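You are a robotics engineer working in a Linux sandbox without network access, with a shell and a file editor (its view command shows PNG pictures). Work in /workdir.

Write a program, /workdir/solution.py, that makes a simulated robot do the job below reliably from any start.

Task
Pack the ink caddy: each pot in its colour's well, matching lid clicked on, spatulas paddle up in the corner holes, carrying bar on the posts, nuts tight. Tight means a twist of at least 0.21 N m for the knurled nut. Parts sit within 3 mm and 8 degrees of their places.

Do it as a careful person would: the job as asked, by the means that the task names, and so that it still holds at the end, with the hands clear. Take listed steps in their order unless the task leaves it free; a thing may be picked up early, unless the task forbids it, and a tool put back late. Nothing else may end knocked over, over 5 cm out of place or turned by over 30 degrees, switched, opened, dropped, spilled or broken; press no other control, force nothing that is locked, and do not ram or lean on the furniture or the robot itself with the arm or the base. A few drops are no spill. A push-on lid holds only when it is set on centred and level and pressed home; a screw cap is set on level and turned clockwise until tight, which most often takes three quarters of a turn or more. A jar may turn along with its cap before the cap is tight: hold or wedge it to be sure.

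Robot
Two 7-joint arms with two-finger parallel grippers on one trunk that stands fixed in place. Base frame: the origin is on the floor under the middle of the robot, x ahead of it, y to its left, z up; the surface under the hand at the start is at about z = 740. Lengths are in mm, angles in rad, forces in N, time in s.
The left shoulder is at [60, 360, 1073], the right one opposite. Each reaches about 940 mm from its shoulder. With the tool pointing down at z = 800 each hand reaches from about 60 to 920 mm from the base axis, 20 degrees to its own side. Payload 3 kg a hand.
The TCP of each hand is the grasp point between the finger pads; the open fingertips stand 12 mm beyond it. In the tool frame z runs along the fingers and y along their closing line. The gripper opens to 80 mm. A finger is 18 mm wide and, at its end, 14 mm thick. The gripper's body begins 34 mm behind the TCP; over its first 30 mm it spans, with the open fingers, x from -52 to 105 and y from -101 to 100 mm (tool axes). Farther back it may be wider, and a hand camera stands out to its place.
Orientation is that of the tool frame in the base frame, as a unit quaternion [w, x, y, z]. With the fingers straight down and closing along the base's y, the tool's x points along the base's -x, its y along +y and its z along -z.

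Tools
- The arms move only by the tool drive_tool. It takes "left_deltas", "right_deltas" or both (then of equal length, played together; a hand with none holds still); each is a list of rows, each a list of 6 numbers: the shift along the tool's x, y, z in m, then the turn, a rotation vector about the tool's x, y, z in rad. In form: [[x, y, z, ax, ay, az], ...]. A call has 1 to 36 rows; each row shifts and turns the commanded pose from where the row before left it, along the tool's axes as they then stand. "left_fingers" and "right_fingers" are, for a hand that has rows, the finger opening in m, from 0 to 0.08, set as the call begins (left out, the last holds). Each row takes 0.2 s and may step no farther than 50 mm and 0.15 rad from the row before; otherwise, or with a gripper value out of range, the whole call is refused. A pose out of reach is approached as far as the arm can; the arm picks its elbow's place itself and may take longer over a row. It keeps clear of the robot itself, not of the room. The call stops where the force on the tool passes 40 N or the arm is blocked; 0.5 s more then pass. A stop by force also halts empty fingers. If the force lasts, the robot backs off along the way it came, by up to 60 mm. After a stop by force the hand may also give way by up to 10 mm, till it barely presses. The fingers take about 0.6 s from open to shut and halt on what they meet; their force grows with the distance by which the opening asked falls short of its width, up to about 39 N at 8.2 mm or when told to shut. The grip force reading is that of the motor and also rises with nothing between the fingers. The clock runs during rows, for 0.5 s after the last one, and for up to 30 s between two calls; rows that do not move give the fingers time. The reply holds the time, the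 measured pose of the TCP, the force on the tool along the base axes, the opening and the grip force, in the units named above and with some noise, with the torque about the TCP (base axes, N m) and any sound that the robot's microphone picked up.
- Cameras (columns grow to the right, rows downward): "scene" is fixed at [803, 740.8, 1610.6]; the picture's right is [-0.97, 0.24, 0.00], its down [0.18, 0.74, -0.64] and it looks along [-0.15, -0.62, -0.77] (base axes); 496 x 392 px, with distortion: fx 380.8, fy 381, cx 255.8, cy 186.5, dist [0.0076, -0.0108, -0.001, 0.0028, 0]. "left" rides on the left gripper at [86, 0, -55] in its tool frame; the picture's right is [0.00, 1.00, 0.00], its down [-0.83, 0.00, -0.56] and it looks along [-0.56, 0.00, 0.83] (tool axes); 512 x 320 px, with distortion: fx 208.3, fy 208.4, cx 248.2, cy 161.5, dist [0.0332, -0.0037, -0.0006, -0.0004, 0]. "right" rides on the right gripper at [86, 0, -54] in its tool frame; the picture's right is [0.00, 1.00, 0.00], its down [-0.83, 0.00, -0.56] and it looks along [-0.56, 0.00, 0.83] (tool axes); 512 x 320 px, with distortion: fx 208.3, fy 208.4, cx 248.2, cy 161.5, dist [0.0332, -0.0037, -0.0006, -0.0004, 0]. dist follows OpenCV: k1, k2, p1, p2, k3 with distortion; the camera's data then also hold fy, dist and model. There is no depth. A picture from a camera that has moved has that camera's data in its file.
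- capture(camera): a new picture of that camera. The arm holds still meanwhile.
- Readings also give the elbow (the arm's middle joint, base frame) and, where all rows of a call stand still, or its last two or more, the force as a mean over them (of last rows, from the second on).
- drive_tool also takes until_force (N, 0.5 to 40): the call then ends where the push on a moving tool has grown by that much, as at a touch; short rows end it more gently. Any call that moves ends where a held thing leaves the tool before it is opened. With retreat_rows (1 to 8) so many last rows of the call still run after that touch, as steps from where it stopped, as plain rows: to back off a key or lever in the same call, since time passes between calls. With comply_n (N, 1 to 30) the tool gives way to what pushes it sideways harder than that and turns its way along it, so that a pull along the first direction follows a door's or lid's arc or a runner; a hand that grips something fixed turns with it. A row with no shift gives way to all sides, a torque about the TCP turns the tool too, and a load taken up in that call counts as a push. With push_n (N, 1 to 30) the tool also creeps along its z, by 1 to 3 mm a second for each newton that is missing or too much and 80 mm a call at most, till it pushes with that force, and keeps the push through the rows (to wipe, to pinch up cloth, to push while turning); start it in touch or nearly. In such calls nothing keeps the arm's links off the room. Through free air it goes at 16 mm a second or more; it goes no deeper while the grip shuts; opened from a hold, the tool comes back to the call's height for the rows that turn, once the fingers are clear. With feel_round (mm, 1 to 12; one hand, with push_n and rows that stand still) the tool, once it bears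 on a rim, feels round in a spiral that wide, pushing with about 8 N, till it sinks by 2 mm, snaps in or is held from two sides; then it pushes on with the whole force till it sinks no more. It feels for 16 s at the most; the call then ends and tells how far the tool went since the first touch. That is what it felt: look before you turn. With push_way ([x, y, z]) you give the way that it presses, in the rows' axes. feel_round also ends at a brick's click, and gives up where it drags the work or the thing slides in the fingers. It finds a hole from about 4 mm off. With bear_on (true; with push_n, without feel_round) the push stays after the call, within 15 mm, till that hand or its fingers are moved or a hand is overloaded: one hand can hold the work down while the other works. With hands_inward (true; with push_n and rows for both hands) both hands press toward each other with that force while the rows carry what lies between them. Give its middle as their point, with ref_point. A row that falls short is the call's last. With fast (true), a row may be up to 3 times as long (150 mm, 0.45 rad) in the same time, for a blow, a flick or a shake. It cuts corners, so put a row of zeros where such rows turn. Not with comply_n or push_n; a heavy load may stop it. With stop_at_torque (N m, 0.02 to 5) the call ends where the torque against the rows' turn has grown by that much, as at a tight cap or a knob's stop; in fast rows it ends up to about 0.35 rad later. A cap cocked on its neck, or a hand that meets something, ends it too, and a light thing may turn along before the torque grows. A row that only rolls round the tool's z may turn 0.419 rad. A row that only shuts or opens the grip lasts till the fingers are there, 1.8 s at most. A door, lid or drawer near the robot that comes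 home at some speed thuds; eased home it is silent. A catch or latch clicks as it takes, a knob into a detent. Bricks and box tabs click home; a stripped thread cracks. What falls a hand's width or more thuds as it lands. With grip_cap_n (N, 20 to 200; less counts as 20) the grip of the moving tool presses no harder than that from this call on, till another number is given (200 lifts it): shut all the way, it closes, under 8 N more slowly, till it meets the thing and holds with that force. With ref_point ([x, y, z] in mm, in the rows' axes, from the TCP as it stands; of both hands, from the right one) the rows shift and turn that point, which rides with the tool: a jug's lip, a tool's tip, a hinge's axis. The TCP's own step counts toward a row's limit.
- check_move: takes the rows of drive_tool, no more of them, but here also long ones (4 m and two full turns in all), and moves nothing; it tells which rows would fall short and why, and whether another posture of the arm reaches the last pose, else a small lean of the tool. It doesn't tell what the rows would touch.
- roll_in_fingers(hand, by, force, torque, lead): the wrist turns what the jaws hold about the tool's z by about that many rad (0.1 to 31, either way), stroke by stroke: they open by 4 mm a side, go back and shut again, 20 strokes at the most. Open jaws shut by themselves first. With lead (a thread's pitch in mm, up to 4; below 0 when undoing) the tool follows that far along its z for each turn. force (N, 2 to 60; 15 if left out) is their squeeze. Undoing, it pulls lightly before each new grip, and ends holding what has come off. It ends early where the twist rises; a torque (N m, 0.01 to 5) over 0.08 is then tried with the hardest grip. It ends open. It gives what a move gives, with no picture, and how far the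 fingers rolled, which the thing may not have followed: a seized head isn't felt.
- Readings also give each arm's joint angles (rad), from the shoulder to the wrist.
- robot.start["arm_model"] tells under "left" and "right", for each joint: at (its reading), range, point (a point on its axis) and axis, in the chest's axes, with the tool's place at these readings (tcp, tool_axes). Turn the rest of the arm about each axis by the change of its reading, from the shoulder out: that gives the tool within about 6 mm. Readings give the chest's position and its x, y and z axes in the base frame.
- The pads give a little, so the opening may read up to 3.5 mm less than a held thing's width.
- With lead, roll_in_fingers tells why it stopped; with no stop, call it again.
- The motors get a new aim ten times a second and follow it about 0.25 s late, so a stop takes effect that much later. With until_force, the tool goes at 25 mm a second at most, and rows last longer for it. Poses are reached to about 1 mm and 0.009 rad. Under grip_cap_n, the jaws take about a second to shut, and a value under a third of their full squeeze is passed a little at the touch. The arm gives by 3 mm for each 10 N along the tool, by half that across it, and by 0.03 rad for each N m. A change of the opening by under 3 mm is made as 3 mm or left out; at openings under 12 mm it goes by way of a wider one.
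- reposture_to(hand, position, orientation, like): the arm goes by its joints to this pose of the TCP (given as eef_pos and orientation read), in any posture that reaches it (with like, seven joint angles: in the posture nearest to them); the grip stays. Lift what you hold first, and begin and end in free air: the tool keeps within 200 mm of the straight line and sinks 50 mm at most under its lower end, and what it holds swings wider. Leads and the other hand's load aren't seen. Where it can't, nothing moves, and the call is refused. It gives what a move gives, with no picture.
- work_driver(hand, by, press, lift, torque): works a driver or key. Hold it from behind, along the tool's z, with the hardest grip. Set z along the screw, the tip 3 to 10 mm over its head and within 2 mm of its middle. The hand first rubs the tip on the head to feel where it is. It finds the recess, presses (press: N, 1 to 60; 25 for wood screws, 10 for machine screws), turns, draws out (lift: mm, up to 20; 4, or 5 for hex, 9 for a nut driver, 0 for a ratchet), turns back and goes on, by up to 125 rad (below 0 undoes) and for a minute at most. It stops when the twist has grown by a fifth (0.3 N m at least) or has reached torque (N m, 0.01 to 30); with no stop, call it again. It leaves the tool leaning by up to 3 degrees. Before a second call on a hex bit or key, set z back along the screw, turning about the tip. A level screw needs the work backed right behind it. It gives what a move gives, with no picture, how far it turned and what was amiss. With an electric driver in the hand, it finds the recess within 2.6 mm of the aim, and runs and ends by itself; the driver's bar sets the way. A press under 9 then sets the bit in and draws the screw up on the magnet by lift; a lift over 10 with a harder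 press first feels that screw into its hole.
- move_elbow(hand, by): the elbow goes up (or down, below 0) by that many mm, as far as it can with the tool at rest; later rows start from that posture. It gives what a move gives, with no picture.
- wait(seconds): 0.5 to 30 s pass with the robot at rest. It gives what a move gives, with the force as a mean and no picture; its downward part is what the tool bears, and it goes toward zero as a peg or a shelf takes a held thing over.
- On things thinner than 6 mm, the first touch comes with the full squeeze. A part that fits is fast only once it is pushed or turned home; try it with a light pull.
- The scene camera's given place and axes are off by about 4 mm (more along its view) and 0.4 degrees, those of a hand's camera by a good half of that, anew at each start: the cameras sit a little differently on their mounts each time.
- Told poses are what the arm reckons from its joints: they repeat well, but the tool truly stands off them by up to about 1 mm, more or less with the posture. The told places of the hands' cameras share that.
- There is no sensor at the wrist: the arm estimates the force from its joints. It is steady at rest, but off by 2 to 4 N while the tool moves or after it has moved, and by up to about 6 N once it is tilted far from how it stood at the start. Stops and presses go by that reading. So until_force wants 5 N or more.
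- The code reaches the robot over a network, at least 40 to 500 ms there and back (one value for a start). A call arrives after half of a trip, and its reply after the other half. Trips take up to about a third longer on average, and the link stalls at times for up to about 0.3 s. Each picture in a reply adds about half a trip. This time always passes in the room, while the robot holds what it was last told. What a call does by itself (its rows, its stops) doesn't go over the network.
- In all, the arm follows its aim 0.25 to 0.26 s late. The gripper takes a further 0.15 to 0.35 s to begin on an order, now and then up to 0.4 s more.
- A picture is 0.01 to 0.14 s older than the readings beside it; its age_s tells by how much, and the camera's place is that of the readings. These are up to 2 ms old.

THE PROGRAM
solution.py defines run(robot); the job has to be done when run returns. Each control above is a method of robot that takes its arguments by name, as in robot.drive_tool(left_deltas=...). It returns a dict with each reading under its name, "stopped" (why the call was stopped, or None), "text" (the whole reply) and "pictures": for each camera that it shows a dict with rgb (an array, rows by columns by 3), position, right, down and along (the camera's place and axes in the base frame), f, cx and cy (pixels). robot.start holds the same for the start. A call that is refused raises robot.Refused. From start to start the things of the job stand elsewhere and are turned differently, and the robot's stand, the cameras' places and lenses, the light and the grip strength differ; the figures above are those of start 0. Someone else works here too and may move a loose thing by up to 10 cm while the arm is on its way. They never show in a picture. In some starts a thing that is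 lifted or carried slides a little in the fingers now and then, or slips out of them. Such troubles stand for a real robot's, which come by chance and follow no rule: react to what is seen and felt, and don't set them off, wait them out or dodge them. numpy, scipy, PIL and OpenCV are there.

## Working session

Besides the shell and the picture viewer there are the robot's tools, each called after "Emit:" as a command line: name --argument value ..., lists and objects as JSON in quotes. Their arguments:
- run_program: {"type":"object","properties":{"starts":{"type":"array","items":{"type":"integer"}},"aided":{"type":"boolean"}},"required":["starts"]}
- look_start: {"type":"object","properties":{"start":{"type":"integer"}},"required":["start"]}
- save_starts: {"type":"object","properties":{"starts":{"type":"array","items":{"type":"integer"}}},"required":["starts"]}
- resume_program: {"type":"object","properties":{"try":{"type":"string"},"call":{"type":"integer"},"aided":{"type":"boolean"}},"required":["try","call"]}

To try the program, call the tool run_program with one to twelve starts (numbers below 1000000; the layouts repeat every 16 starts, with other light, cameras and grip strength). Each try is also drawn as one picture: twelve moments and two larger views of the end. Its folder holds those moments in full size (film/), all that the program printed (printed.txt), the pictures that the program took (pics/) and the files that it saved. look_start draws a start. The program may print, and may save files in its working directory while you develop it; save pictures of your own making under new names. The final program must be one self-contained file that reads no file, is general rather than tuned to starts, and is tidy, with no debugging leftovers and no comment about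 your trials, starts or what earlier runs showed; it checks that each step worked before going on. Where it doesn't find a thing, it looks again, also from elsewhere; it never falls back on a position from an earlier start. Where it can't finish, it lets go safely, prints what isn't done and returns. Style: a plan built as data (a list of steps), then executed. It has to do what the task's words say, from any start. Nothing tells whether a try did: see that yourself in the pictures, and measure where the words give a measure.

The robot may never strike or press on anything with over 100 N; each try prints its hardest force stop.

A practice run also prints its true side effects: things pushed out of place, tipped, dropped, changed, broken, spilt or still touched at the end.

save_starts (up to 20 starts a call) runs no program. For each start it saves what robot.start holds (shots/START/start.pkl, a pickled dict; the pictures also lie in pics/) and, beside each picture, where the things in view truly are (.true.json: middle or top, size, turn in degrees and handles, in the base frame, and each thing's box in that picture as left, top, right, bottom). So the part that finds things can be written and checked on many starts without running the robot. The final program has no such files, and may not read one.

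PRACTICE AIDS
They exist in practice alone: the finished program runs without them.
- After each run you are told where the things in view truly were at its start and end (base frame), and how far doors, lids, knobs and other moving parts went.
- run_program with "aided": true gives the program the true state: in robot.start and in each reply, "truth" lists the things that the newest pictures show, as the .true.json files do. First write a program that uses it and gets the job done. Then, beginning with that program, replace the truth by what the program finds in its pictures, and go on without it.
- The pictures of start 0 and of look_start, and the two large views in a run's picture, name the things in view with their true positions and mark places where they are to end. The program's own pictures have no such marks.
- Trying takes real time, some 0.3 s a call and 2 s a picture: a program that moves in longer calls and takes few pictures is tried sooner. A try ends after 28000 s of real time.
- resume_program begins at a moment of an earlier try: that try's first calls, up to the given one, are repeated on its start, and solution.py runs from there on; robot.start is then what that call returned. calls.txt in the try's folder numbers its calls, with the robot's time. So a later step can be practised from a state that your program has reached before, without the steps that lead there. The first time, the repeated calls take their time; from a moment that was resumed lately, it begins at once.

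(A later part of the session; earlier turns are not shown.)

Emit:
run_program --starts '[191,192,193,194,195,196,197,198,199,200,201,202]'

```text
start 191: the program ran to its end; ended at 1243 s after 434 calls; force stops 0; side effects: none; picture: runs/023_start191/film.png
truly, at the start (base frame, mm): red ink pot middle [481.0, 163.0, 777.0], turned -24.0 degrees; yellow ink pot middle [481.0, 280.0, 777.0], turned -34.0 degrees; blue ink pot middle [653.0, 362.0, 777.0], turned -159.0 degrees; green ink pot middle [759.0, 366.0, 777.0], turned 176.0 degrees; black ink pot middle [580.0, 292.0, 777.0], turned 11.0 degrees; pink ink pot middle [531.0, 370.0, 777.0], turned -90.0 degrees; pot spatula middle [566.0, 455.0, 810.0], turned -90.0 degrees; pot spatula middle [641.0, 455.0, 810.0], turned -90.0 degrees; pot spatula middle [566.0, -340.0, 810.0], turned -90.0 degrees; pot spatula middle [641.0, -340.0, 810.0], turned -90.0 degrees; carrying bar middle [783.0, 60.0, 765.0], turned -90.0 degrees; red lid middle [531.0, -253.0, 758.0], turned -90.0 degrees; yellow lid middle [691.0, -166.0, 758.0], turned -8.0 degrees; blue lid middle [748.0, -265.0, 758.0], turned 103.0 degrees; green lid middle [578.0, -152.0, 758.0], turned 118.0 degrees; black lid middle [608.0, -251.0, 758.0], turned 10.0 degrees
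truly, at the end (base frame, mm): red ink pot middle [696.0, 134.0, 783.0], turned -13.0 degrees; yellow ink pot middle [696.0, 60.0, 783.0], turned -131.0 degrees; blue ink pot middle [696.0, -14.0, 783.0], turned 171.0 degrees; green ink pot middle [615.0, 133.0, 783.0], turned 156.0 degrees; black ink pot middle [616.0, 61.0, 783.0], turned -9.0 degrees; pink ink pot middle [616.0, -12.0, 783.0], turned -140.0 degrees; pot spatula middle [589.0, 196.0, 816.0], turned -89.0 degrees; pot spatula middle [713.0, 196.0, 816.0], turned -90.0 degrees; pot spatula middle [589.0, -75.0, 816.0], turned -90.0 degrees; pot spatula middle [713.0, -75.0, 816.0], turned -91.0 degrees; carrying bar middle [652.0, 60.0, 849.0], turned -90.0 degrees; red lid middle [696.0, 134.0, 806.0], turned -19.0 degrees; yellow lid middle [696.0, 60.0, 806.0], turned -8.0 degrees; blue lid middle [696.0, -14.0, 806.0], turned 113.0 degrees; green lid middle [615.0, 133.0, 806.0], turned 137.0 degrees; black lid middle [616.0, 61.0, 806.0], turned 30.0 degrees
The caddy is packed.

start 192: the program ran to its end; ended at 1284 s after 457 calls; force stops 0; side effects: none; picture: runs/023_start192/film.png
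truly, at the start (base frame, mm): red ink pot middle [811.0, 335.0, 777.0], turned -90.0 degrees; yellow ink pot middle [631.0, 335.0, 777.0], turned -90.0 degrees; blue ink pot middle [756.0, 405.0, 777.0], turned -40.0 degrees; green ink pot middle [874.0, 408.0, 777.0], turned -54.0 degrees; black ink pot middle [721.0, 335.0, 777.0], turned -90.0 degrees; pink ink pot middle [616.0, 424.0, 777.0], turned -11.0 degrees; pot spatula middle [666.0, 505.0, 810.0], turned -90.0 degrees; pot spatula middle [741.0, 505.0, 810.0], turned -90.0 degrees; pot spatula middle [666.0, -290.0, 810.0], turned -90.0 degrees; pot spatula middle [741.0, -290.0, 810.0], turned -90.0 degrees; carrying bar middle [883.0, 110.0, 765.0], turned -90.0 degrees; red lid middle [631.0, -203.0, 758.0], turned -90.0 degrees; yellow lid middle [866.0, -203.0, 758.0], turned 85.0 degrees; blue lid middle [594.0, -125.0, 758.0], turned -149.0 degrees; green lid middle [721.0, -115.0, 758.0], turned -90.0 degrees; black lid middle [721.0, -203.0, 758.0], turned -90.0 degrees
truly, at the end (base frame, mm): red ink pot middle [795.0, 184.0, 783.0], turned -50.0 degrees; yellow ink pot middle [795.0, 110.0, 783.0], turned -100.0 degrees; blue ink pot middle [795.0, 36.0, 783.0], turned -129.0 degrees; green ink pot middle [714.0, 183.0, 783.0], turned -43.0 degrees; pot spatula middle [688.0, 246.0, 816.0], turned -91.0 degrees; pot spatula middle [812.0, 246.0, 816.0], turned -91.0 degrees; pot spatula middle [812.0, -27.0, 816.0], turned 89.0 degrees; carrying bar middle [751.0, 111.0, 849.0], turned -90.0 degrees; red lid middle [795.0, 184.0, 806.0], turned 6.0 degrees; yellow lid middle [795.0, 110.0, 806.0], turned 152.0 degrees; blue lid middle [795.0, 36.0, 806.0], turned -169.0 degrees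; green lid middle [714.0, 183.0, 806.0], turned -60.0 degrees; black lid middle [715.0, 110.0, 806.0], turned 50.0 degrees; knurled nut middle [750.0, 246.0, 863.0], turned 91.0 degrees; ink caddy middle [750.0, 110.0, 809.0], turned -90.0 degrees; caddy board middle [741.0, 110.0, 755.0], turned -90.0 degrees
The caddy is packed.

start 193: the program ran to its end; ended at 1306 s after 445 calls; force stops 0; side effects: none; picture: runs/023_start193/film.png
truly, at the start (base frame, mm): red ink pot middle [557.0, 210.0, 777.0], turned -78.0 degrees; yellow ink pot middle [581.0, 335.0, 777.0], turned -90.0 degrees; blue ink pot middle [826.0, 401.0, 777.0], turned 106.0 degrees; green ink pot middle [741.0, 416.0, 777.0], turned -5.0 degrees; black ink pot middle [648.0, 314.0, 777.0], turned -2.0 degrees; pink ink pot middle [584.0, 409.0, 777.0], turned 11.0 degrees; pot spatula middle [616.0, 505.0, 810.0], turned -90.0 degrees; pot spatula middle [691.0, 505.0, 810.0], turned -90.0 degrees; pot spatula middle [616.0, -290.0, 810.0], turned -90.0 degrees; pot spatula middle [691.0, -290.0, 810.0], turned -90.0 degrees; carrying bar middle [833.0, 110.0, 765.0], turned -90.0 degrees; red lid middle [558.0, -197.0, 758.0], turned -173.0 degrees; yellow lid middle [761.0, -203.0, 758.0], turned -90.0 degrees; blue lid middle [581.0, -115.0, 758.0], turned -90.0 degrees; green lid middle [671.0, -115.0, 758.0], turned -90.0 degrees; black lid middle [671.0, -203.0, 758.0], turned -90.0 degrees
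truly, at the end (base frame, mm): red ink pot middle [745.0, 184.0, 783.0], turned -88.0 degrees; yellow ink pot middle [745.0, 110.0, 783.0], turned -110.0 degrees; blue ink pot middle [745.0, 37.0, 783.0], turned 75.0 degrees; green ink pot middle [665.0, 185.0, 783.0], turned 5.0 degrees; black ink pot middle [665.0, 111.0, 783.0], turned -22.0 degrees; pink ink pot middle [665.0, 37.0, 783.0], turned -20.0 degrees; pot spatula middle [638.0, 246.0, 816.0], turned -91.0 degrees; pot spatula middle [763.0, 246.0, 816.0], turned -90.0 degrees; pot spatula middle [638.0, -26.0, 816.0], turned -90.0 degrees; pot spatula middle [763.0, -27.0, 816.0], turned -90.0 degrees; carrying bar middle [700.0, 110.0, 849.0], turned -90.0 degrees; red lid middle [745.0, 184.0, 806.0], turned -173.0 degrees; yellow lid middle [745.0, 110.0, 806.0], turned 21.0 degrees; blue lid middle [745.0, 37.0, 806.0], turned -99.0 degrees; green lid middle [665.0, 185.0, 806.0], turned -72.0 degrees; black lid middle [665.0, 111.0, 806.0], turned -70.0 degrees
The caddy is packed.

start 194: the program ran to its end; ended at 1189 s after 408 calls; force stops 0; side effects: none; picture: runs/023_start194/film.png
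truly, at the start (base frame, mm): red ink pot middle [811.0, 285.0, 777.0], turned -90.0 degrees; yellow ink pot middle [603.0, 226.0, 777.0], turned 162.0 degrees; blue ink pot middle [699.0, 360.0, 777.0], turned -91.0 degrees; green ink pot middle [811.0, 370.0, 777.0], turned -90.0 degrees; black ink pot middle [721.0, 285.0, 777.0], turned -90.0 degrees; pink ink pot middle [594.0, 293.0, 777.0], turned -92.0 degrees; pot spatula middle [666.0, 455.0, 810.0], turned -90.0 degrees; pot spatula middle [741.0, 455.0, 810.0], turned -90.0 degrees; pot spatula middle [666.0, -340.0, 810.0], turned -90.0 degrees; pot spatula middle [741.0, -340.0, 810.0], turned -90.0 degrees; carrying bar middle [883.0, 60.0, 765.0], turned -90.0 degrees; red lid middle [631.0, -253.0, 758.0], turned -90.0 degrees; yellow lid middle [861.0, -259.0, 758.0], turned 4.0 degrees; blue lid middle [649.0, -171.0, 758.0], turned 100.0 degrees; green lid middle [721.0, -165.0, 758.0], turned -90.0 degrees; black lid middle [721.0, -253.0, 758.0], turned -90.0 degrees
truly, at the end (base frame, mm): red ink pot middle [796.0, 135.0, 783.0], turned -120.0 degrees; yellow ink pot middle [796.0, 61.0, 783.0], turned 152.0 degrees; blue ink pot middle [795.0, -13.0, 783.0], turned 159.0 degrees; green ink pot middle [715.0, 135.0, 783.0], turned -120.0 degrees; black ink pot middle [716.0, 61.0, 783.0], turned -110.0 degrees; pink ink pot middle [716.0, -14.0, 783.0], turned -122.0 degrees; pot spatula middle [690.0, 196.0, 816.0], turned -90.0 degrees; pot spatula middle [813.0, 196.0, 816.0], turned -91.0 degrees; pot spatula middle [688.0, -75.0, 816.0], turned -90.0 degrees; pot spatula middle [812.0, -76.0, 816.0], turned -91.0 degrees; carrying bar middle [752.0, 60.0, 849.0], turned -90.0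 degrees; red lid middle [796.0, 135.0, 806.0], turned -120.0 degrees; yellow lid middle [796.0, 61.0, 806.0], turned 44.0 degrees; blue lid middle [795.0, -13.0, 806.0], turned -120.0 degrees; green lid middle [715.0, 135.0, 806.0], turned -70.0 degrees; black lid middle [716.0, 61.0, 806.0], turned -71.0 degrees
The caddy is packed.

start 195: the program ran to its end; ended at 1473 s after 529 calls; force stops 0; side effects: none; picture: runs/023_start195/film.png
truly, at the start (base frame, mm): red ink pot middle [711.0, 335.0, 777.0], turned -90.0 degrees; yellow ink pot middle [506.0, 244.0, 777.0], turned -166.0 degrees; blue ink pot middle [543.0, 311.0, 777.0], turned -89.0 degrees; green ink pot middle [730.0, 434.0, 777.0], turned 56.0 degrees; black ink pot middle [621.0, 335.0, 777.0], turned -90.0 degrees; pink ink pot middle [556.0, 405.0, 777.0], turned 14.0 degrees; pot spatula middle [566.0, 505.0, 810.0], turned -90.0 degrees; pot spatula middle [641.0, 505.0, 810.0], turned -90.0 degrees; pot spatula middle [566.0, -290.0, 810.0], turned -90.0 degrees; pot spatula middle [641.0, -290.0, 810.0], turned -90.0 degrees; carrying bar middle [783.0, 110.0, 765.0], turned -90.0 degrees; red lid middle [501.0, -210.0, 758.0], turned -122.0 degrees; yellow lid middle [706.0, -187.0, 758.0], turned 6.0 degrees; blue lid middle [484.0, -110.0, 758.0], turned 175.0 degrees; green lid middle [621.0, -115.0, 758.0], turned -90.0 degrees; black lid middle [604.0, -217.0, 758.0], turned -123.0 degrees
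truly, at the end (base frame, mm): red ink pot middle [694.0, 183.0, 783.0], turned -101.0 degrees; yellow ink pot middle [695.0, 111.0, 783.0], turned -177.0 degrees; blue ink pot middle [695.0, 37.0, 783.0], turned -110.0 degrees; green ink pot middle [615.0, 184.0, 783.0], turned 23.0 degrees; black ink pot middle [614.0, 110.0, 783.0], turned -110.0 degrees; pink ink pot middle [614.0, 37.0, 783.0], turned -37.0 degrees; pot spatula middle [588.0, 246.0, 816.0], turned -90.0 degrees; pot spatula middle [712.0, 245.0, 816.0], turned -90.0 degrees; pot spatula middle [588.0, -26.0, 816.0], turned -90.0 degrees; pot spatula middle [712.0, -26.0, 816.0], turned -90.0 degrees; carrying bar middle [651.0, 110.0, 849.0], turned -90.0 degrees; red lid middle [694.0, 183.0, 806.0], turned -72.0 degrees; yellow lid middle [695.0, 111.0, 806.0], turned 36.0 degrees; blue lid middle [695.0, 37.0, 806.0], turned -175.0 degrees; green lid middle [615.0, 184.0, 806.0], turned -70.0 degrees; black lid middle [614.0, 110.0, 806.0], turned -103.0 degrees
The caddy is packed.

start 196: the program ran to its end; ended at 1284 s after 465 calls; force stops 0; side effects: none; picture: runs/023_start196/film.png
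truly, at the start (base frame, mm): red ink pot middle [811.0, 335.0, 777.0], turned -90.0 degrees; yellow ink pot middle [631.0, 335.0, 777.0], turned -90.0 degrees; blue ink pot middle [721.0, 420.0, 777.0], turned -90.0 degrees; green ink pot middle [837.0, 408.0, 777.0], turned 120.0 degrees; black ink pot middle [727.0, 344.0, 777.0], turned 92.0 degrees; pink ink pot middle [581.0, 417.0, 777.0], turned 47.0 degrees; pot spatula middle [666.0, 505.0, 810.0], turned -90.0 degrees; pot spatula middle [741.0, 505.0, 810.0], turned -90.0 degrees; pot spatula middle [666.0, -290.0, 810.0], turned -90.0 degrees; pot spatula middle [741.0, -290.0, 810.0], turned -90.0 degrees; carrying bar middle [883.0, 110.0, 765.0], turned -90.0 degrees; red lid middle [631.0, -203.0, 758.0], turned -90.0 degrees; yellow lid middle [867.0, -218.0, 758.0], turned 50.0 degrees; blue lid middle [631.0, -115.0, 758.0], turned -90.0 degrees; green lid middle [721.0, -115.0, 758.0], turned -90.0 degrees; black lid middle [721.0, -203.0, 758.0], turned -90.0 degrees
truly, at the end (base frame, mm): red ink pot middle [795.0, 184.0, 783.0], turned -50.0 degrees; yellow ink pot middle [795.0, 110.0, 783.0], turned -80.0 degrees; blue ink pot middle [794.0, 36.0, 783.0], turned -131.0 degrees; green ink pot middle [716.0, 184.0, 783.0], turned 101.0 degrees; black ink pot middle [714.0, 110.0, 783.0], turned 72.0 degrees; pink ink pot middle [715.0, 36.0, 783.0], turned -34.0 degrees; pot spatula middle [690.0, 246.0, 816.0], turned -90.0 degrees; pot spatula middle [812.0, 246.0, 816.0], turned -90.0 degrees; pot spatula middle [688.0, -25.0, 816.0], turned -90.0 degrees; pot spatula middle [812.0, -27.0, 816.0], turned -101.0 degrees; carrying bar middle [751.0, 110.0, 849.0], turned -90.0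 degrees; red lid middle [795.0, 184.0, 806.0], turned -60.0 degrees; yellow lid middle [795.0, 110.0, 806.0], turned 119.0 degrees; blue lid middle [794.0, 36.0, 806.0], turned -110.0 degrees; green lid middle [716.0, 184.0, 806.0], turned -100.0 degrees; black lid middle [714.0, 110.0, 806.0], turned 10.0 degrees
The caddy is packed.

start 197: the program ran to its end; ended at 1139 s after 424 calls; force stops 0; side effects: none; picture: runs/023_start197/film.png
truly, at the start (base frame, mm): red ink pot middle [712.0, 439.0, 777.0], turned 16.0 degrees; yellow ink pot middle [553.0, 345.0, 777.0], turned -65.0 degrees; blue ink pot middle [621.0, 420.0, 777.0], turned -90.0 degrees; green ink pot middle [779.0, 353.0, 777.0], turned -10.0 degrees; black ink pot middle [621.0, 335.0, 777.0], turned -90.0 degrees; pink ink pot middle [516.0, 242.0, 777.0], turned -4.0 degrees; pot spatula middle [566.0, 505.0, 810.0], turned -90.0 degrees; pot spatula middle [641.0, 505.0, 810.0], turned -90.0 degrees; pot spatula middle [566.0, -290.0, 810.0], turned -90.0 degrees; pot spatula middle [641.0, -290.0, 810.0], turned -90.0 degrees; carrying bar middle [783.0, 110.0, 765.0], turned -90.0 degrees; red lid middle [531.0, -203.0, 758.0], turned -90.0 degrees; yellow lid middle [754.0, -206.0, 758.0], turned -148.0 degrees; blue lid middle [531.0, -115.0, 758.0], turned -90.0 degrees; green lid middle [621.0, -115.0, 758.0], turned -90.0 degrees; black lid middle [621.0, -203.0, 758.0], turned -90.0 degrees
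truly, at the end (base frame, mm): red ink pot middle [695.0, 185.0, 783.0], turned -63.0 degrees; yellow ink pot middle [695.0, 111.0, 783.0], turned -84.0 degrees; blue ink pot middle [696.0, 36.0, 783.0], turned -129.0 degrees; green ink pot middle [614.0, 185.0, 783.0], turned -59.0 degrees; black ink pot middle [615.0, 111.0, 783.0], turned -109.0 degrees; pot spatula middle [588.0, 246.0, 816.0], turned -90.0 degrees; pot spatula middle [712.0, 247.0, 816.0], turned -90.0 degrees; carrying bar middle [652.0, 110.0, 849.0], turned -90.0 degrees; red lid middle [695.0, 185.0, 806.0], turned -60.0 degrees; yellow lid middle [695.0, 111.0, 806.0], turned -118.0 degrees; blue lid middle [696.0, 36.0, 806.0], turned -90.0 degrees; green lid middle [614.0, 185.0, 806.0], turned -40.0 degrees; black lid middle [615.0, 111.0, 806.0], turned -69.0 degrees; knurled nut middle [650.0, 246.0, 863.0], turned -163.0 degrees; ink caddy middle [651.0, 110.0, 809.0], turned -90.0 degrees; caddy board middle [641.0, 110.0, 755.0], turned -90.0 degrees
The caddy is packed.

start 198: the program ran to its end; ended at 1194 s after 424 calls; force stops 0; side effects: none; picture: runs/023_start198/film.png
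truly, at the start (base frame, mm): red ink pot middle [698.0, 273.0, 777.0], turned 48.0 degrees; yellow ink pot middle [531.0, 235.0, 777.0], turned -90.0 degrees; blue ink pot middle [510.0, 135.0, 777.0], turned 81.0 degrees; green ink pot middle [614.0, 322.0, 777.0], turned -136.0 degrees; black ink pot middle [621.0, 235.0, 777.0], turned -90.0 degrees; pink ink pot middle [531.0, 320.0, 777.0], turned -90.0 degrees; pot spatula middle [566.0, 405.0, 810.0], turned -90.0 degrees; pot spatula middle [641.0, 405.0, 810.0], turned -90.0 degrees; pot spatula middle [566.0, -390.0, 810.0], turned -90.0 degrees; pot spatula middle [641.0, -390.0, 810.0], turned -90.0 degrees; carrying bar middle [783.0, 10.0, 765.0], turned -90.0 degrees; red lid middle [501.0, -303.0, 758.0], turned -120.0 degrees; yellow lid middle [711.0, -303.0, 758.0], turned -90.0 degrees; blue lid middle [500.0, -197.0, 758.0], turned 101.0 degrees; green lid middle [621.0, -215.0, 758.0], turned -90.0 degrees; black lid middle [595.0, -304.0, 758.0], turned 89.0 degrees
truly, at the end (base frame, mm): red ink pot middle [696.0, 84.0, 783.0], turned 27.0 degrees; yellow ink pot middle [696.0, 10.0, 783.0], turned -100.0 degrees; blue ink pot middle [696.0, -64.0, 783.0], turned 72.0 degrees; green ink pot middle [616.0, 84.0, 783.0], turned -146.0 degrees; black ink pot middle [616.0, 11.0, 783.0], turned -110.0 degrees; pink ink pot middle [615.0, -64.0, 783.0], turned -110.0 degrees; pot spatula middle [589.0, 146.0, 816.0], turned -90.0 degrees; pot spatula middle [713.0, 146.0, 816.0], turned -90.0 degrees; pot spatula middle [588.0, -126.0, 816.0], turned -88.0 degrees; pot spatula middle [712.0, -126.0, 816.0], turned -90.0 degrees; carrying bar middle [652.0, 10.0, 849.0], turned -90.0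 degrees; red lid middle [696.0, 84.0, 806.0], turned -70.0 degrees; yellow lid middle [696.0, 10.0, 806.0], turned -69.0 degrees; blue lid middle [696.0, -64.0, 806.0], turned 101.0 degrees; green lid middle [616.0, 84.0, 806.0], turned -70.0 degrees; black lid middle [616.0, 11.0, 806.0], turned 99.0 degrees
The caddy is packed.

start 199: the program ran to its end; ended at 1229 s after 423 calls; force stops 0; side effects: none; picture: runs/023_start199/film.png
truly, at the start (base frame, mm): red ink pot middle [691.0, 239.0, 777.0], turned 66.0 degrees; yellow ink pot middle [490.0, 230.0, 777.0], turned -114.0 degrees; blue ink pot middle [736.0, 332.0, 777.0], turned 12.0 degrees; green ink pot middle [615.0, 235.0, 777.0], turned -106.0 degrees; black ink pot middle [779.0, 258.0, 777.0], turned -98.0 degrees; pink ink pot middle [639.0, 320.0, 777.0], turned -5.0 degrees; pot spatula middle [566.0, 405.0, 810.0], turned -90.0 degrees; pot spatula middle [641.0, 405.0, 810.0], turned -90.0 degrees; pot spatula middle [566.0, -390.0, 810.0], turned -90.0 degrees; pot spatula middle [641.0, -390.0, 810.0], turned -90.0 degrees; carrying bar middle [783.0, 10.0, 765.0], turned -90.0 degrees; red lid middle [522.0, -277.0, 758.0], turned -171.0 degrees; yellow lid middle [719.0, -305.0, 758.0], turned 86.0 degrees; blue lid middle [487.0, -193.0, 758.0], turned 161.0 degrees; green lid middle [581.0, -201.0, 758.0], turned 89.0 degrees; black lid middle [604.0, -284.0, 758.0], turned 103.0 degrees
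truly, at the end (base frame, mm): red ink pot middle [695.0, 83.0, 783.0], turned 96.0 degrees; yellow ink pot middle [696.0, 10.0, 783.0], turned -123.0 degrees; blue ink pot middle [696.0, -64.0, 783.0], turned -58.0 degrees; green ink pot middle [616.0, 84.0, 783.0], turned -116.0 degrees; black ink pot middle [615.0, 10.0, 783.0], turned -127.0 degrees; pink ink pot middle [615.0, -64.0, 783.0], turned -15.0 degrees; pot spatula middle [589.0, 146.0, 816.0], turned -90.0 degrees; pot spatula middle [712.0, 146.0, 816.0], turned -90.0 degrees; pot spatula middle [589.0, -126.0, 816.0], turned -90.0 degrees; pot spatula middle [714.0, -126.0, 816.0], turned -90.0 degrees; carrying bar middle [651.0, 10.0, 849.0], turned -90.0 degrees; red lid middle [695.0, 83.0, 806.0], turned -141.0 degrees; yellow lid middle [696.0, 10.0, 806.0], turned 116.0 degrees; blue lid middle [696.0, -64.0, 806.0], turned -169.0 degrees; green lid middle [616.0, 84.0, 806.0], turned 110.0 degrees; black lid middle [615.0, 10.0, 806.0], turned 123.0 degrees
The caddy is packed.

start 200: the program ran to its end; ended at 1259 s after 452 calls; force stops 0; side effects: none; picture: runs/023_start200/film.png
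truly, at the start (base frame, mm): red ink pot middle [771.0, 305.0, 777.0], turned 92.0 degrees; yellow ink pot middle [503.0, 210.0, 777.0], turned 6.0 degrees; blue ink pot middle [621.0, 370.0, 777.0], turned -90.0 degrees; green ink pot middle [518.0, 302.0, 777.0], turned -74.0 degrees; black ink pot middle [621.0, 285.0, 777.0], turned -90.0 degrees; pink ink pot middle [554.0, 374.0, 777.0], turned 83.0 degrees; pot spatula middle [566.0, 455.0, 810.0], turned -90.0 degrees; pot spatula middle [641.0, 455.0, 810.0], turned -90.0 degrees; pot spatula middle [566.0, -340.0, 810.0], turned -90.0 degrees; pot spatula middle [641.0, -340.0, 810.0], turned -90.0 degrees; carrying bar middle [783.0, 60.0, 765.0], turned -90.0 degrees; red lid middle [531.0, -253.0, 758.0], turned -90.0 degrees; yellow lid middle [711.0, -253.0, 758.0], turned -90.0 degrees; blue lid middle [531.0, -165.0, 758.0], turned -90.0 degrees; green lid middle [621.0, -165.0, 758.0], turned -90.0 degrees; black lid middle [621.0, -253.0, 758.0], turned -90.0 degrees
truly, at the end (base frame, mm): red ink pot middle [695.0, 135.0, 783.0], turned 92.0 degrees; yellow ink pot middle [695.0, 61.0, 783.0], turned -4.0 degrees; blue ink pot middle [695.0, -13.0, 783.0], turned -130.0 degrees; pot spatula middle [589.0, 197.0, 816.0], turned -89.0 degrees; pot spatula middle [712.0, 196.0, 816.0], turned -87.0 degrees; pot spatula middle [713.0, -76.0, 816.0], turned -91.0 degrees; carrying bar middle [651.0, 61.0, 849.0], turned -90.0 degrees; red lid middle [695.0, 135.0, 806.0], turned -20.0 degrees; yellow lid middle [695.0, 61.0, 806.0], turned -60.0 degrees; blue lid middle [695.0, -13.0, 806.0], turned -90.0 degrees; green lid middle [615.0, 135.0, 806.0], turned -70.0 degrees; knurled nut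 middle [651.0, -75.0, 863.0], turned 36.0 degrees; knurled nut middle [651.0, 197.0, 863.0], turned -154.0 degrees; ink caddy middle [651.0, 61.0, 809.0], turned -90.0 degrees; caddy board middle [641.0, 60.0, 755.0], turned -90.0 degrees; red t-shirt middle [460.0, -637.0, 766.0], its own corners (two of the hem, then the upper outer ends) [[453.0, -655.0, 741.0], [511.0, -621.0, 741.0], [547.0, -599.0, 745.0], [387.0, -703.0, 741.0]], the middle of its top edge [575.0, -636.0, 741.0], 24% lying open
The caddy is packed.

start 201: the program ran to its end; ended at 1581 s after 473 calls; force stops 0; side effects: none; picture: runs/023_start201/film.png
truly, at the start (base frame, mm): red ink pot middle [747.0, 243.0, 777.0], turned -117.0 degrees; yellow ink pot middle [568.0, 223.0, 777.0], turned -55.0 degrees; blue ink pot middle [671.0, 320.0, 777.0], turned -90.0 degrees; green ink pot middle [774.0, 319.0, 777.0], turned -157.0 degrees; black ink pot middle [671.0, 235.0, 777.0], turned -90.0 degrees; pink ink pot middle [553.0, 332.0, 777.0], turned 66.0 degrees; pot spatula middle [616.0, 405.0, 810.0], turned -90.0 degrees; pot spatula middle [691.0, 405.0, 810.0], turned -90.0 degrees; pot spatula middle [616.0, -390.0, 810.0], turned -90.0 degrees; pot spatula middle [691.0, -390.0, 810.0], turned -90.0 degrees; carrying bar middle [833.0, 10.0, 765.0], turned -90.0 degrees; red lid middle [532.0, -258.0, 758.0], turned -99.0 degrees; yellow lid middle [825.0, -307.0, 758.0], turned -65.0 degrees; blue lid middle [534.0, -169.0, 758.0], turned 167.0 degrees; green lid middle [671.0, -215.0, 758.0], turned -90.0 degrees; black lid middle [671.0, -303.0, 758.0], turned -90.0 degrees
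truly, at the end (base frame, mm): red ink pot middle [746.0, 83.0, 783.0], turned -118.0 degrees; yellow ink pot middle [745.0, 11.0, 783.0], turned -46.0 degrees; blue ink pot middle [746.0, -63.0, 783.0], turned -130.0 degrees; green ink pot middle [666.0, 85.0, 783.0], turned -176.0 degrees; black ink pot middle [665.0, 10.0, 783.0], turned -111.0 degrees; pink ink pot middle [665.0, -63.0, 783.0], turned 26.0 degrees; pot spatula middle [640.0, 147.0, 816.0], turned -90.0 degrees; pot spatula middle [763.0, 146.0, 816.0], turned -90.0 degrees; pot spatula middle [638.0, -126.0, 816.0], turned -90.0 degrees; pot spatula middle [762.0, -125.0, 816.0], turned -90.0 degrees; carrying bar middle [702.0, 10.0, 849.0], turned -90.0 degrees; red lid middle [746.0, 83.0, 806.0], turned 14.0 degrees; yellow lid middle [745.0, 11.0, 806.0], turned -45.0 degrees; blue lid middle [746.0, -63.0, 806.0], turned 167.0 degrees; green lid middle [666.0, 85.0, 806.0], turned -69.0 degrees; black lid middle [665.0, 10.0, 806.0], turned -59.0 degrees
The caddy is packed.

start 202: the program ran to its end; ended at 1228 s after 429 calls; force stops 0; side effects: none; picture: runs/023_start202/film.png
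truly, at the start (base frame, mm): red ink pot middle [868.0, 402.0, 777.0], turned 67.0 degrees; yellow ink pot middle [607.0, 327.0, 777.0], turned -83.0 degrees; blue ink pot middle [721.0, 470.0, 777.0], turned -90.0 degrees; green ink pot middle [811.0, 470.0, 777.0], turned -90.0 degrees; black ink pot middle [703.0, 400.0, 777.0], turned 135.0 degrees; pink ink pot middle [594.0, 474.0, 777.0], turned 75.0 degrees; pot spatula middle [666.0, 555.0, 810.0], turned -90.0 degrees; pot spatula middle [741.0, 555.0, 810.0], turned -90.0 degrees; pot spatula middle [666.0, -240.0, 810.0], turned -90.0 degrees; pot spatula middle [741.0, -240.0, 810.0], turned -90.0 degrees; carrying bar middle [883.0, 160.0, 765.0], turned -90.0 degrees; red lid middle [615.0, -143.0, 758.0], turned -33.0 degrees; yellow lid middle [811.0, -153.0, 758.0], turned -90.0 degrees; blue lid middle [606.0, -43.0, 758.0], turned -139.0 degrees; green lid middle [721.0, -65.0, 758.0], turned -90.0 degrees; black lid middle [721.0, -153.0, 758.0], turned -90.0 degrees
truly, at the end (base frame, mm): red ink pot middle [795.0, 234.0, 783.0], turned 107.0 degrees; yellow ink pot middle [795.0, 160.0, 783.0], turned -73.0 degrees; blue ink pot middle [794.0, 86.0, 783.0], turned -130.0 degrees; green ink pot middle [715.0, 234.0, 783.0], turned -109.0 degrees; black ink pot middle [714.0, 160.0, 783.0], turned 115.0 degrees; pink ink pot middle [715.0, 87.0, 783.0], turned 25.0 degrees; pot spatula middle [688.0, 296.0, 816.0], turned -90.0 degrees; pot spatula middle [812.0, 296.0, 816.0], turned -90.0 degrees; pot spatula middle [689.0, 24.0, 816.0], turned -89.0 degrees; pot spatula middle [812.0, 24.0, 816.0], turned -90.0 degrees; carrying bar middle [750.0, 161.0, 849.0], turned -90.0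 degrees; red lid middle [795.0, 234.0, 806.0], turned 27.0 degrees; yellow lid middle [795.0, 160.0, 806.0], turned -90.0 degrees; blue lid middle [794.0, 86.0, 806.0], turned -159.0 degrees; green lid middle [715.0, 234.0, 806.0], turned -70.0 degrees; black lid middle [714.0, 160.0, 806.0], turned -70.0 degrees
The caddy is packed.
```

```bash
cd /workdir && cp -r src src_023 && ls runs/023_start196 runs/023_start196/film && cat runs/023_start196/printed.txt | tail -5; python3 -c "
import cv2; print(cv2.imread('runs/023_start196/film.png').shape)"; cat dev/cams.py dev/cpics.py
```

```text
runs/023_start196:
calls.txt
film
film.png
pics
printed.txt
solution.py

runs/023_start196/film:
00_0s.png
01_42s.png
02_98s.png
03_128s.png
04_194s.png
05_274s.png
06_389s.png
07_543s.png
08_758s.png
09_938s.png
10_1104s.png
11_1284s.png
The caddy is packed.
(1000, 1280, 3)
"""cams.py RUN from [to]: capture list of a clean run with the TCP under each camera"""
import json,glob,os,sys,numpy as np
run=sys.argv[1]; lo=int(sys.argv[2]); hi=int(sys.argv[3]) if len(sys.argv)>3 else 10**6
calls=[l.split() for l in open(f'runs/{run}/calls.txt')]; caps=[c for c in calls if c[-1]=='capture']
fs=sorted((int(os.path.basename(f).split('_')[0]),f) for f in glob.glob(f'runs/{run}/pics/*.json') if 'true' not in f); fs=[f for f in fs if f[0]]
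out=[]
for c,(k,f) in zip(caps,fs):
    d=json.load(open(f)); r,dn,al=(np.array(d[x]) for x in('right','down','along'))
    x=-.83*dn-.56*al; z=-.56*dn+.83*al; tcp=np.array(d['position'])-86*x+54.5*z
    if lo<=int(c[0])<=hi: out.append(f"{c[0]}{f.split('_')[-1][0]} t{float(c[1]):.0f} [{tcp[0]:.0f} {tcp[1]:.0f} {tcp[2]:.0f}] l{np.degrees(np.arccos(min(1,-z[2]/np.linalg.norm(z)))):.0f}")
print(' | '.join(out)); print('rolls',[c[0] for c in calls if c[-1] not in('drive_tool','capture') and lo<=int(c[0])<=hi])
"""cpics.py scale cols RUN call,call,... [crop x0,y0,x1,y1]: pictures of a clean run by call number"""
import sys,glob,cv2,os,numpy as np
sc,cols,run=float(sys.argv[1]),int(sys.argv[2]),sys.argv[3]; idx=eval(sys.argv[4]); crop=eval(sys.argv[5]) if len(sys.argv)>5 else (0,0,512,320)
caps=[int(l.split()[0]) for l in open(f'runs/{run}/calls.txt') if l.split()[-1]=='capture']
fs=[f for k,f in sorted((int(os.path.basename(f).split('_')[0]),f) for f in glob.glob(f'runs/{run}/pics/*.png')) if k]; files=dict(zip(caps,fs)); ims=[]
for i in idx:
    im=cv2.imread(files[i])[crop[1]:crop[3],crop[0]:crop[2]]; im=cv2.resize(im,None,fx=sc,fy=sc,interpolation=cv2.INTER_CUBIC); cv2.putText(im,f"#{i}",(4,14),0,0.5,(0,255,255),1); ims.append(im)
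while len(ims)%cols: ims.append(np.zeros_like(ims[0]))
cv2.imwrite('view/a.png',np.vstack([np.hstack(ims[i:i+cols]) for i in range(0,len(ims),cols)]))
```

View /workdir/runs/023_start196/film.png

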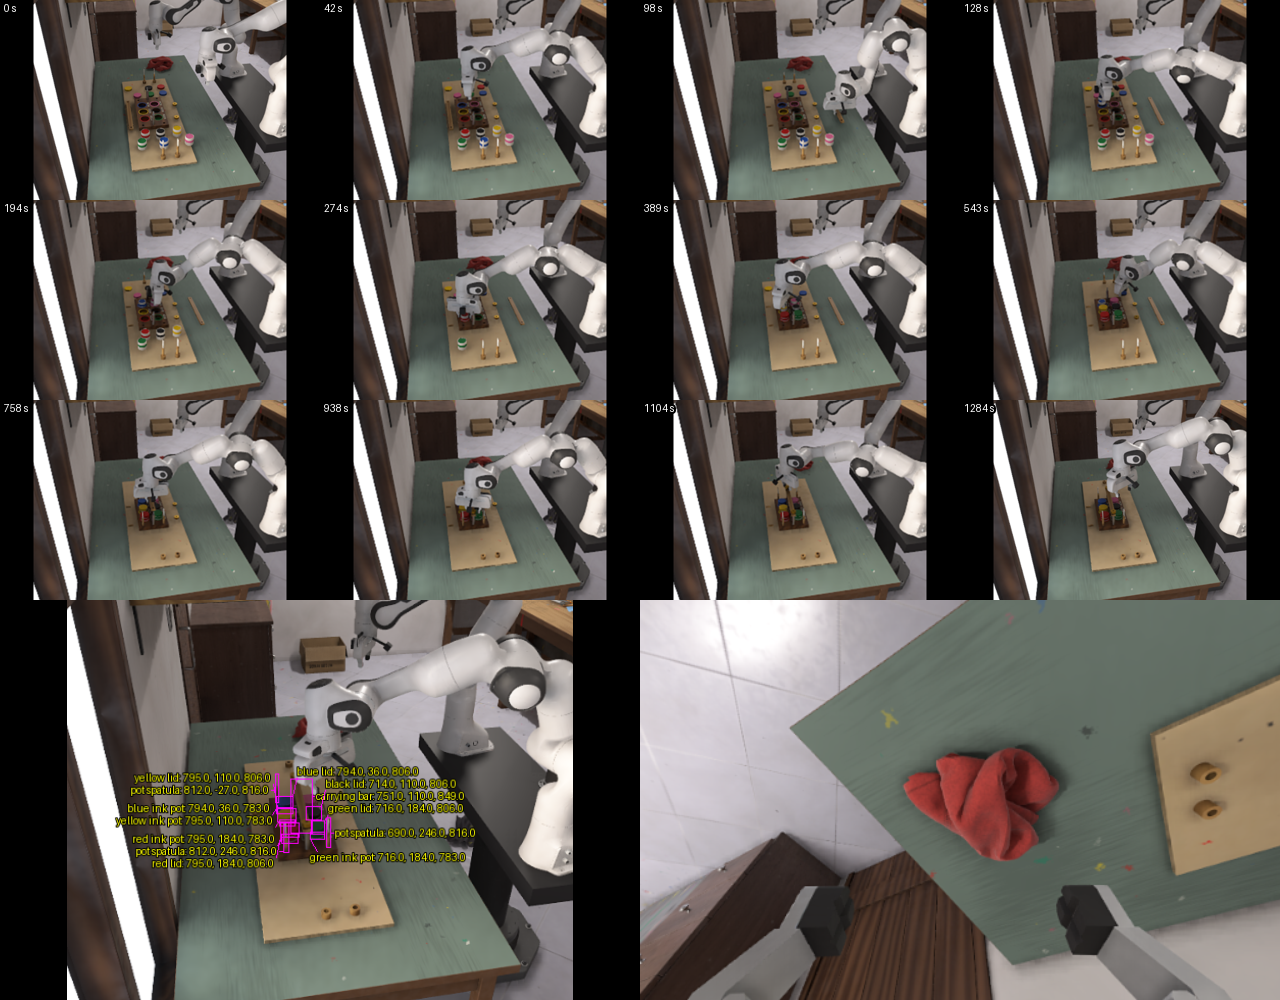

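```bash
cd /workdir && cat > dev/ends.py <<'E'
import sys,glob,cv2,os,numpy as np
run=sys.argv[1]; ims=[]
for d in sorted(glob.glob(f'runs/{run}_start*')):
    fs=[f for k,f in sorted((int(os.path.basename(f).split('_')[0]),f) for f in glob.glob(f'{d}/pics/*.png')) if k]
    for j in eval(sys.argv[2]):
        im=cv2.imread(fs[j])[:260,40:472]; cv2.putText(im,d[-3:]+f' {j}',(4,14),0,0.5,(0,255,255),1); ims.append(im)
cols=4
while len(ims)%cols: ims.append(np.zeros_like(ims[0]))
cv2.imwrite('view/a.png',np.vstack([np.hstack(ims[i:i+cols]) for i in range(0,len(ims),cols)]))
E
python3 dev/ends.py 023 "(-6,-1)"; python3 dev/cams.py 023_start196 225 330; echo; python3 dev/cams.py 023_start195 30; echo; python3 dev/cams.py 023_start201 200
```

```text
226r t463 [796 110 838] l32 | 231r t470 [796 109 882] l32 | 239r t490 [811 -115 831] l0 | 246r t503 [716 35 835] l0 | 251r t511 [716 37 879] l0 | 260l t538 [631 -116 835] l8 | 267l t550 [796 35 837] l8 | 272l t557 [795 35 881] l8 | 281r t582 [743 -291 918] l9 | 288r t594 [813 -27 889] l8 | 293r t602 [815 -26 924] l8 | 295r t605 [668 -289 918] l1 | 302r t617 [692 -26 890] l0 | 307r t624 [692 -26 924] l1 | 310l t632 [743 506 920] l0 | 312l t635 [667 507 993] l6 | 314l t639 [667 507 994] l6 | 316l t642 [666 507 993] l6 | 318l t658 [740 591 992] l6 | 320l t662 [743 590 995] l6 | 322l t666 [741 592 994] l6 | 324l t682 [666 506 923] l6 | 326l t685 [667 506 923] l6 | 328l t688 [666 505 923] l6 | 330l t697 [741 506 921] l0
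rolls []

30l t66 [461 209 1002] l6 | 33l t90 [782 171 841] l0 | 40l t105 [312 171 768] l1 | 42l t107 [310 172 768] l3 | 47l t115 [311 172 822] l4 | 53l t132 [543 311 860] l0 | 60l t147 [695 36 830] l0 | 65l t155 [695 36 865] l0 | 68l t163 [556 405 859] l0 | 75l t178 [615 35 830] l1 | 80l t187 [614 36 863] l1 | 83l t193 [506 244 860] l0 | 90l t206 [695 110 828] l0 | 95l t215 [695 110 864] l1 | 98l t221 [621 334 859] l0 | 105l t235 [615 111 830] l0 | 110l t244 [614 110 865] l0 | 113l t250 [712 334 860] l0 | 120l t263 [696 183 831] l0 | 125l t272 [695 184 865] l1 | 128l t278 [731 433 860] l0 | 137l t295 [651 110 977] l6 | 139l t298 [729 434 992] l6 | 141l t302 [730 433 994] l6 | 143l t306 [730 434 993] l6 | 145l t313 [729 434 913] l6 | 147l t317 [729 436 913] l5 | 149l t321 [729 434 913] l6 | 152l t327 [728 435 858] l1 | 159l t342 [614 183 829] l1 | 164l t351 [615 183 864] l0 | 167l t359 [621 -116 832] l0 | 174l t374 [615 185 836] l0 | 179l t382 [615 184 880] l0 | 187l t403 [500 -212 832] l1 | 195l t424 [695 184 836] l0 | 200l t431 [695 184 881] l1 | 208l t454 [603 -217 832] l0 | 215l t468 [615 110 837] l0 | 220l t476 [615 110 881] l0 | 229r t502 [705 -187 832] l0 | 236r t515 [695 111 834] l1 | 241r t523 [695 109 878] l0 | 249r t543 [710 -116 830] l0 | 256r t557 [614 36 835] l1 | 261r t565 [614 35 879] l0 | 269r t585 [484 -110 832] l0 | 276r t599 [695 36 833] l0 | 281r t607 [695 35 879] l1 | 288r t624 [641 -292 921] l0 | 295r t638 [713 -28 889] l1 | 300r t646 [714 -28 925] l1 | 302r t649 [566 -292 919] l0 | 309r t662 [588 -27 890] l0 | 314r t670 [589 -28 924] l0 | 317l t678 [642 505 921] l0 | 324l t691 [714 244 891] l0 | 329l t700 [713 245 924] l0 | 331l t702 [567 506 920] l0 | 338l t715 [591 246 892] l0 | 343l t724 [590 246 926] l0 | 346l t733 [311 170 821] l1 | 353l t746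 [651 172 894] l1 | 358l t755 [651 172 925] l1 | 361l t763 [446 123 821] l0 | 371l t782 [652 109 976] l6 | 373l t785 [449 128 992] l6 | 375l t789 [449 128 994] l6 | 377l t793 [449 128 994] l6 | 379l t799 [447 122 913] l6 | 381l t803 [447 122 913] l6 | 383l t806 [447 123 913] l6 | 386l t815 [447 122 821] l0 | 396l t834 [651 109 977] l6 | 398l t838 [624 355 993] l6 | 400l t842 [623 353 993] l6 | 402l t846 [622 354 992] l6 | 404l t852 [581 359 913] l6 | 406l t856 [582 359 914] l6 | 408l t860 [582 359 912] l6 | 411l t868 [513 104 834] l0 | 421l t886 [650 110 976] l6 | 423l t888 [476 -23 992] l5 | 425l t892 [476 -23 993] l5 | 427l t896 [476 -23 993] l6 | 429l t902 [463 43 913] l6 | 431l t906 [464 44 913] l6 | 433l t910 [464 43 913] l6 | 436l t948 [461 35 831] l36 | 443l t960 [513 46 783] l12 | 448l t968 [513 46 835] l12 | 451l t974 [505 48 833] l0 | 458l t988 [652 -27 892] l0 | 479l t1194 [650 -26 940] l0 | 482l t1202 [581 359 833] l0 | 489l t1214 [652 246 894] l0 | 510l t1429 [650 246 941] l0 | 513r t1440 [701 -33 943] l4 | 515r t1445 [700 -31 942] l4 | 517r t1449 [587 -28 941] l5 | 519r t1453 [587 -28 942] l6 | 522l t1461 [713 244 941] l6 | 524l t1465 [713 242 943] l6 | 526l t1467 [588 245 943] l6 | 528l t1471 [588 245 943] l6
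rolls ['50', '461', '463', '465', '467', '469', '471', '473', '475', '492', '494', '496', '498', '500', '502', '504', '506']

204r t506 [664 9 835] l1 | 209r t515 [666 10 880] l0 | 217r t536 [827 -306 832] l0 | 224r t552 [747 12 834] l0 | 229r t561 [746 12 880] l0 | 237r t583 [777 -213 831] l0 | 244r t600 [666 -62 835] l1 | 249r t608 [665 -62 880] l0 | 257r t630 [534 -171 831] l0 | 264r t646 [747 -63 836] l0 | 269r t655 [747 -63 880] l0 | 276r t673 [694 -389 919] l1 | 283r t688 [766 -125 890] l0 | 288r t698 [766 -124 925] l0 | 290r t701 [619 -389 920] l0 | 297r t715 [640 -124 889] l1 | 302r t725 [642 -124 925] l0 | 305l t732 [693 403 920] l0 | 314l t750 [693 17 977] l3 | 316l t755 [692 404 992] l6 | 318l t760 [692 404 992] l6 | 320l t764 [691 403 993] l6 | 322l t780 [691 492 993] l6 | 324l t785 [692 490 993] l6 | 326l t790 [692 491 993] l5 | 328l t807 [691 405 923] l6 | 330l t811 [693 405 921] l6 | 332l t816 [691 403 922] l6 | 334l t826 [691 404 920] l0 | 341l t841 [764 145 892] l0 | 346l t851 [762 145 927] l0 | 348l t854 [616 405 921] l0 | 355l t868 [639 144 891] l0 | 360l t878 [640 146 926] l0 | 363l t888 [392 162 822] l0 | 370l t901 [701 71 893] l0 | 375l t912 [701 71 924] l0 | 378l t950 [511 -29 828] l21 | 385l t967 [464 -37 766] l52 | 390l t975 [463 -36 820] l52 | 393l t984 [462 -36 820] l0 | 400l t1000 [701 144 895] l0 | 421l t1224 [701 145 940] l0 | 425r t1240 [466 -148 820] l0 | 432r t1255 [702 -125 892] l0 | 455r t1538 [703 -124 940] l0 | 457r t1542 [743 -131 941] l7 | 459r t1546 [743 -130 941] l7 | 461r t1551 [639 -125 941] l6 | 463r t1555 [639 -124 942] l6 | 466l t1565 [748 151 942] l5 | 468l t1569 [749 151 942] l5 | 470l t1574 [640 147 942] l6 | 472l t1578 [639 145 942] l6
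rolls ['403', '405', '407', '409', '411', '413', '415', '417', '435', '437', '439', '441', '443', '445', '447', '449', '451']
```

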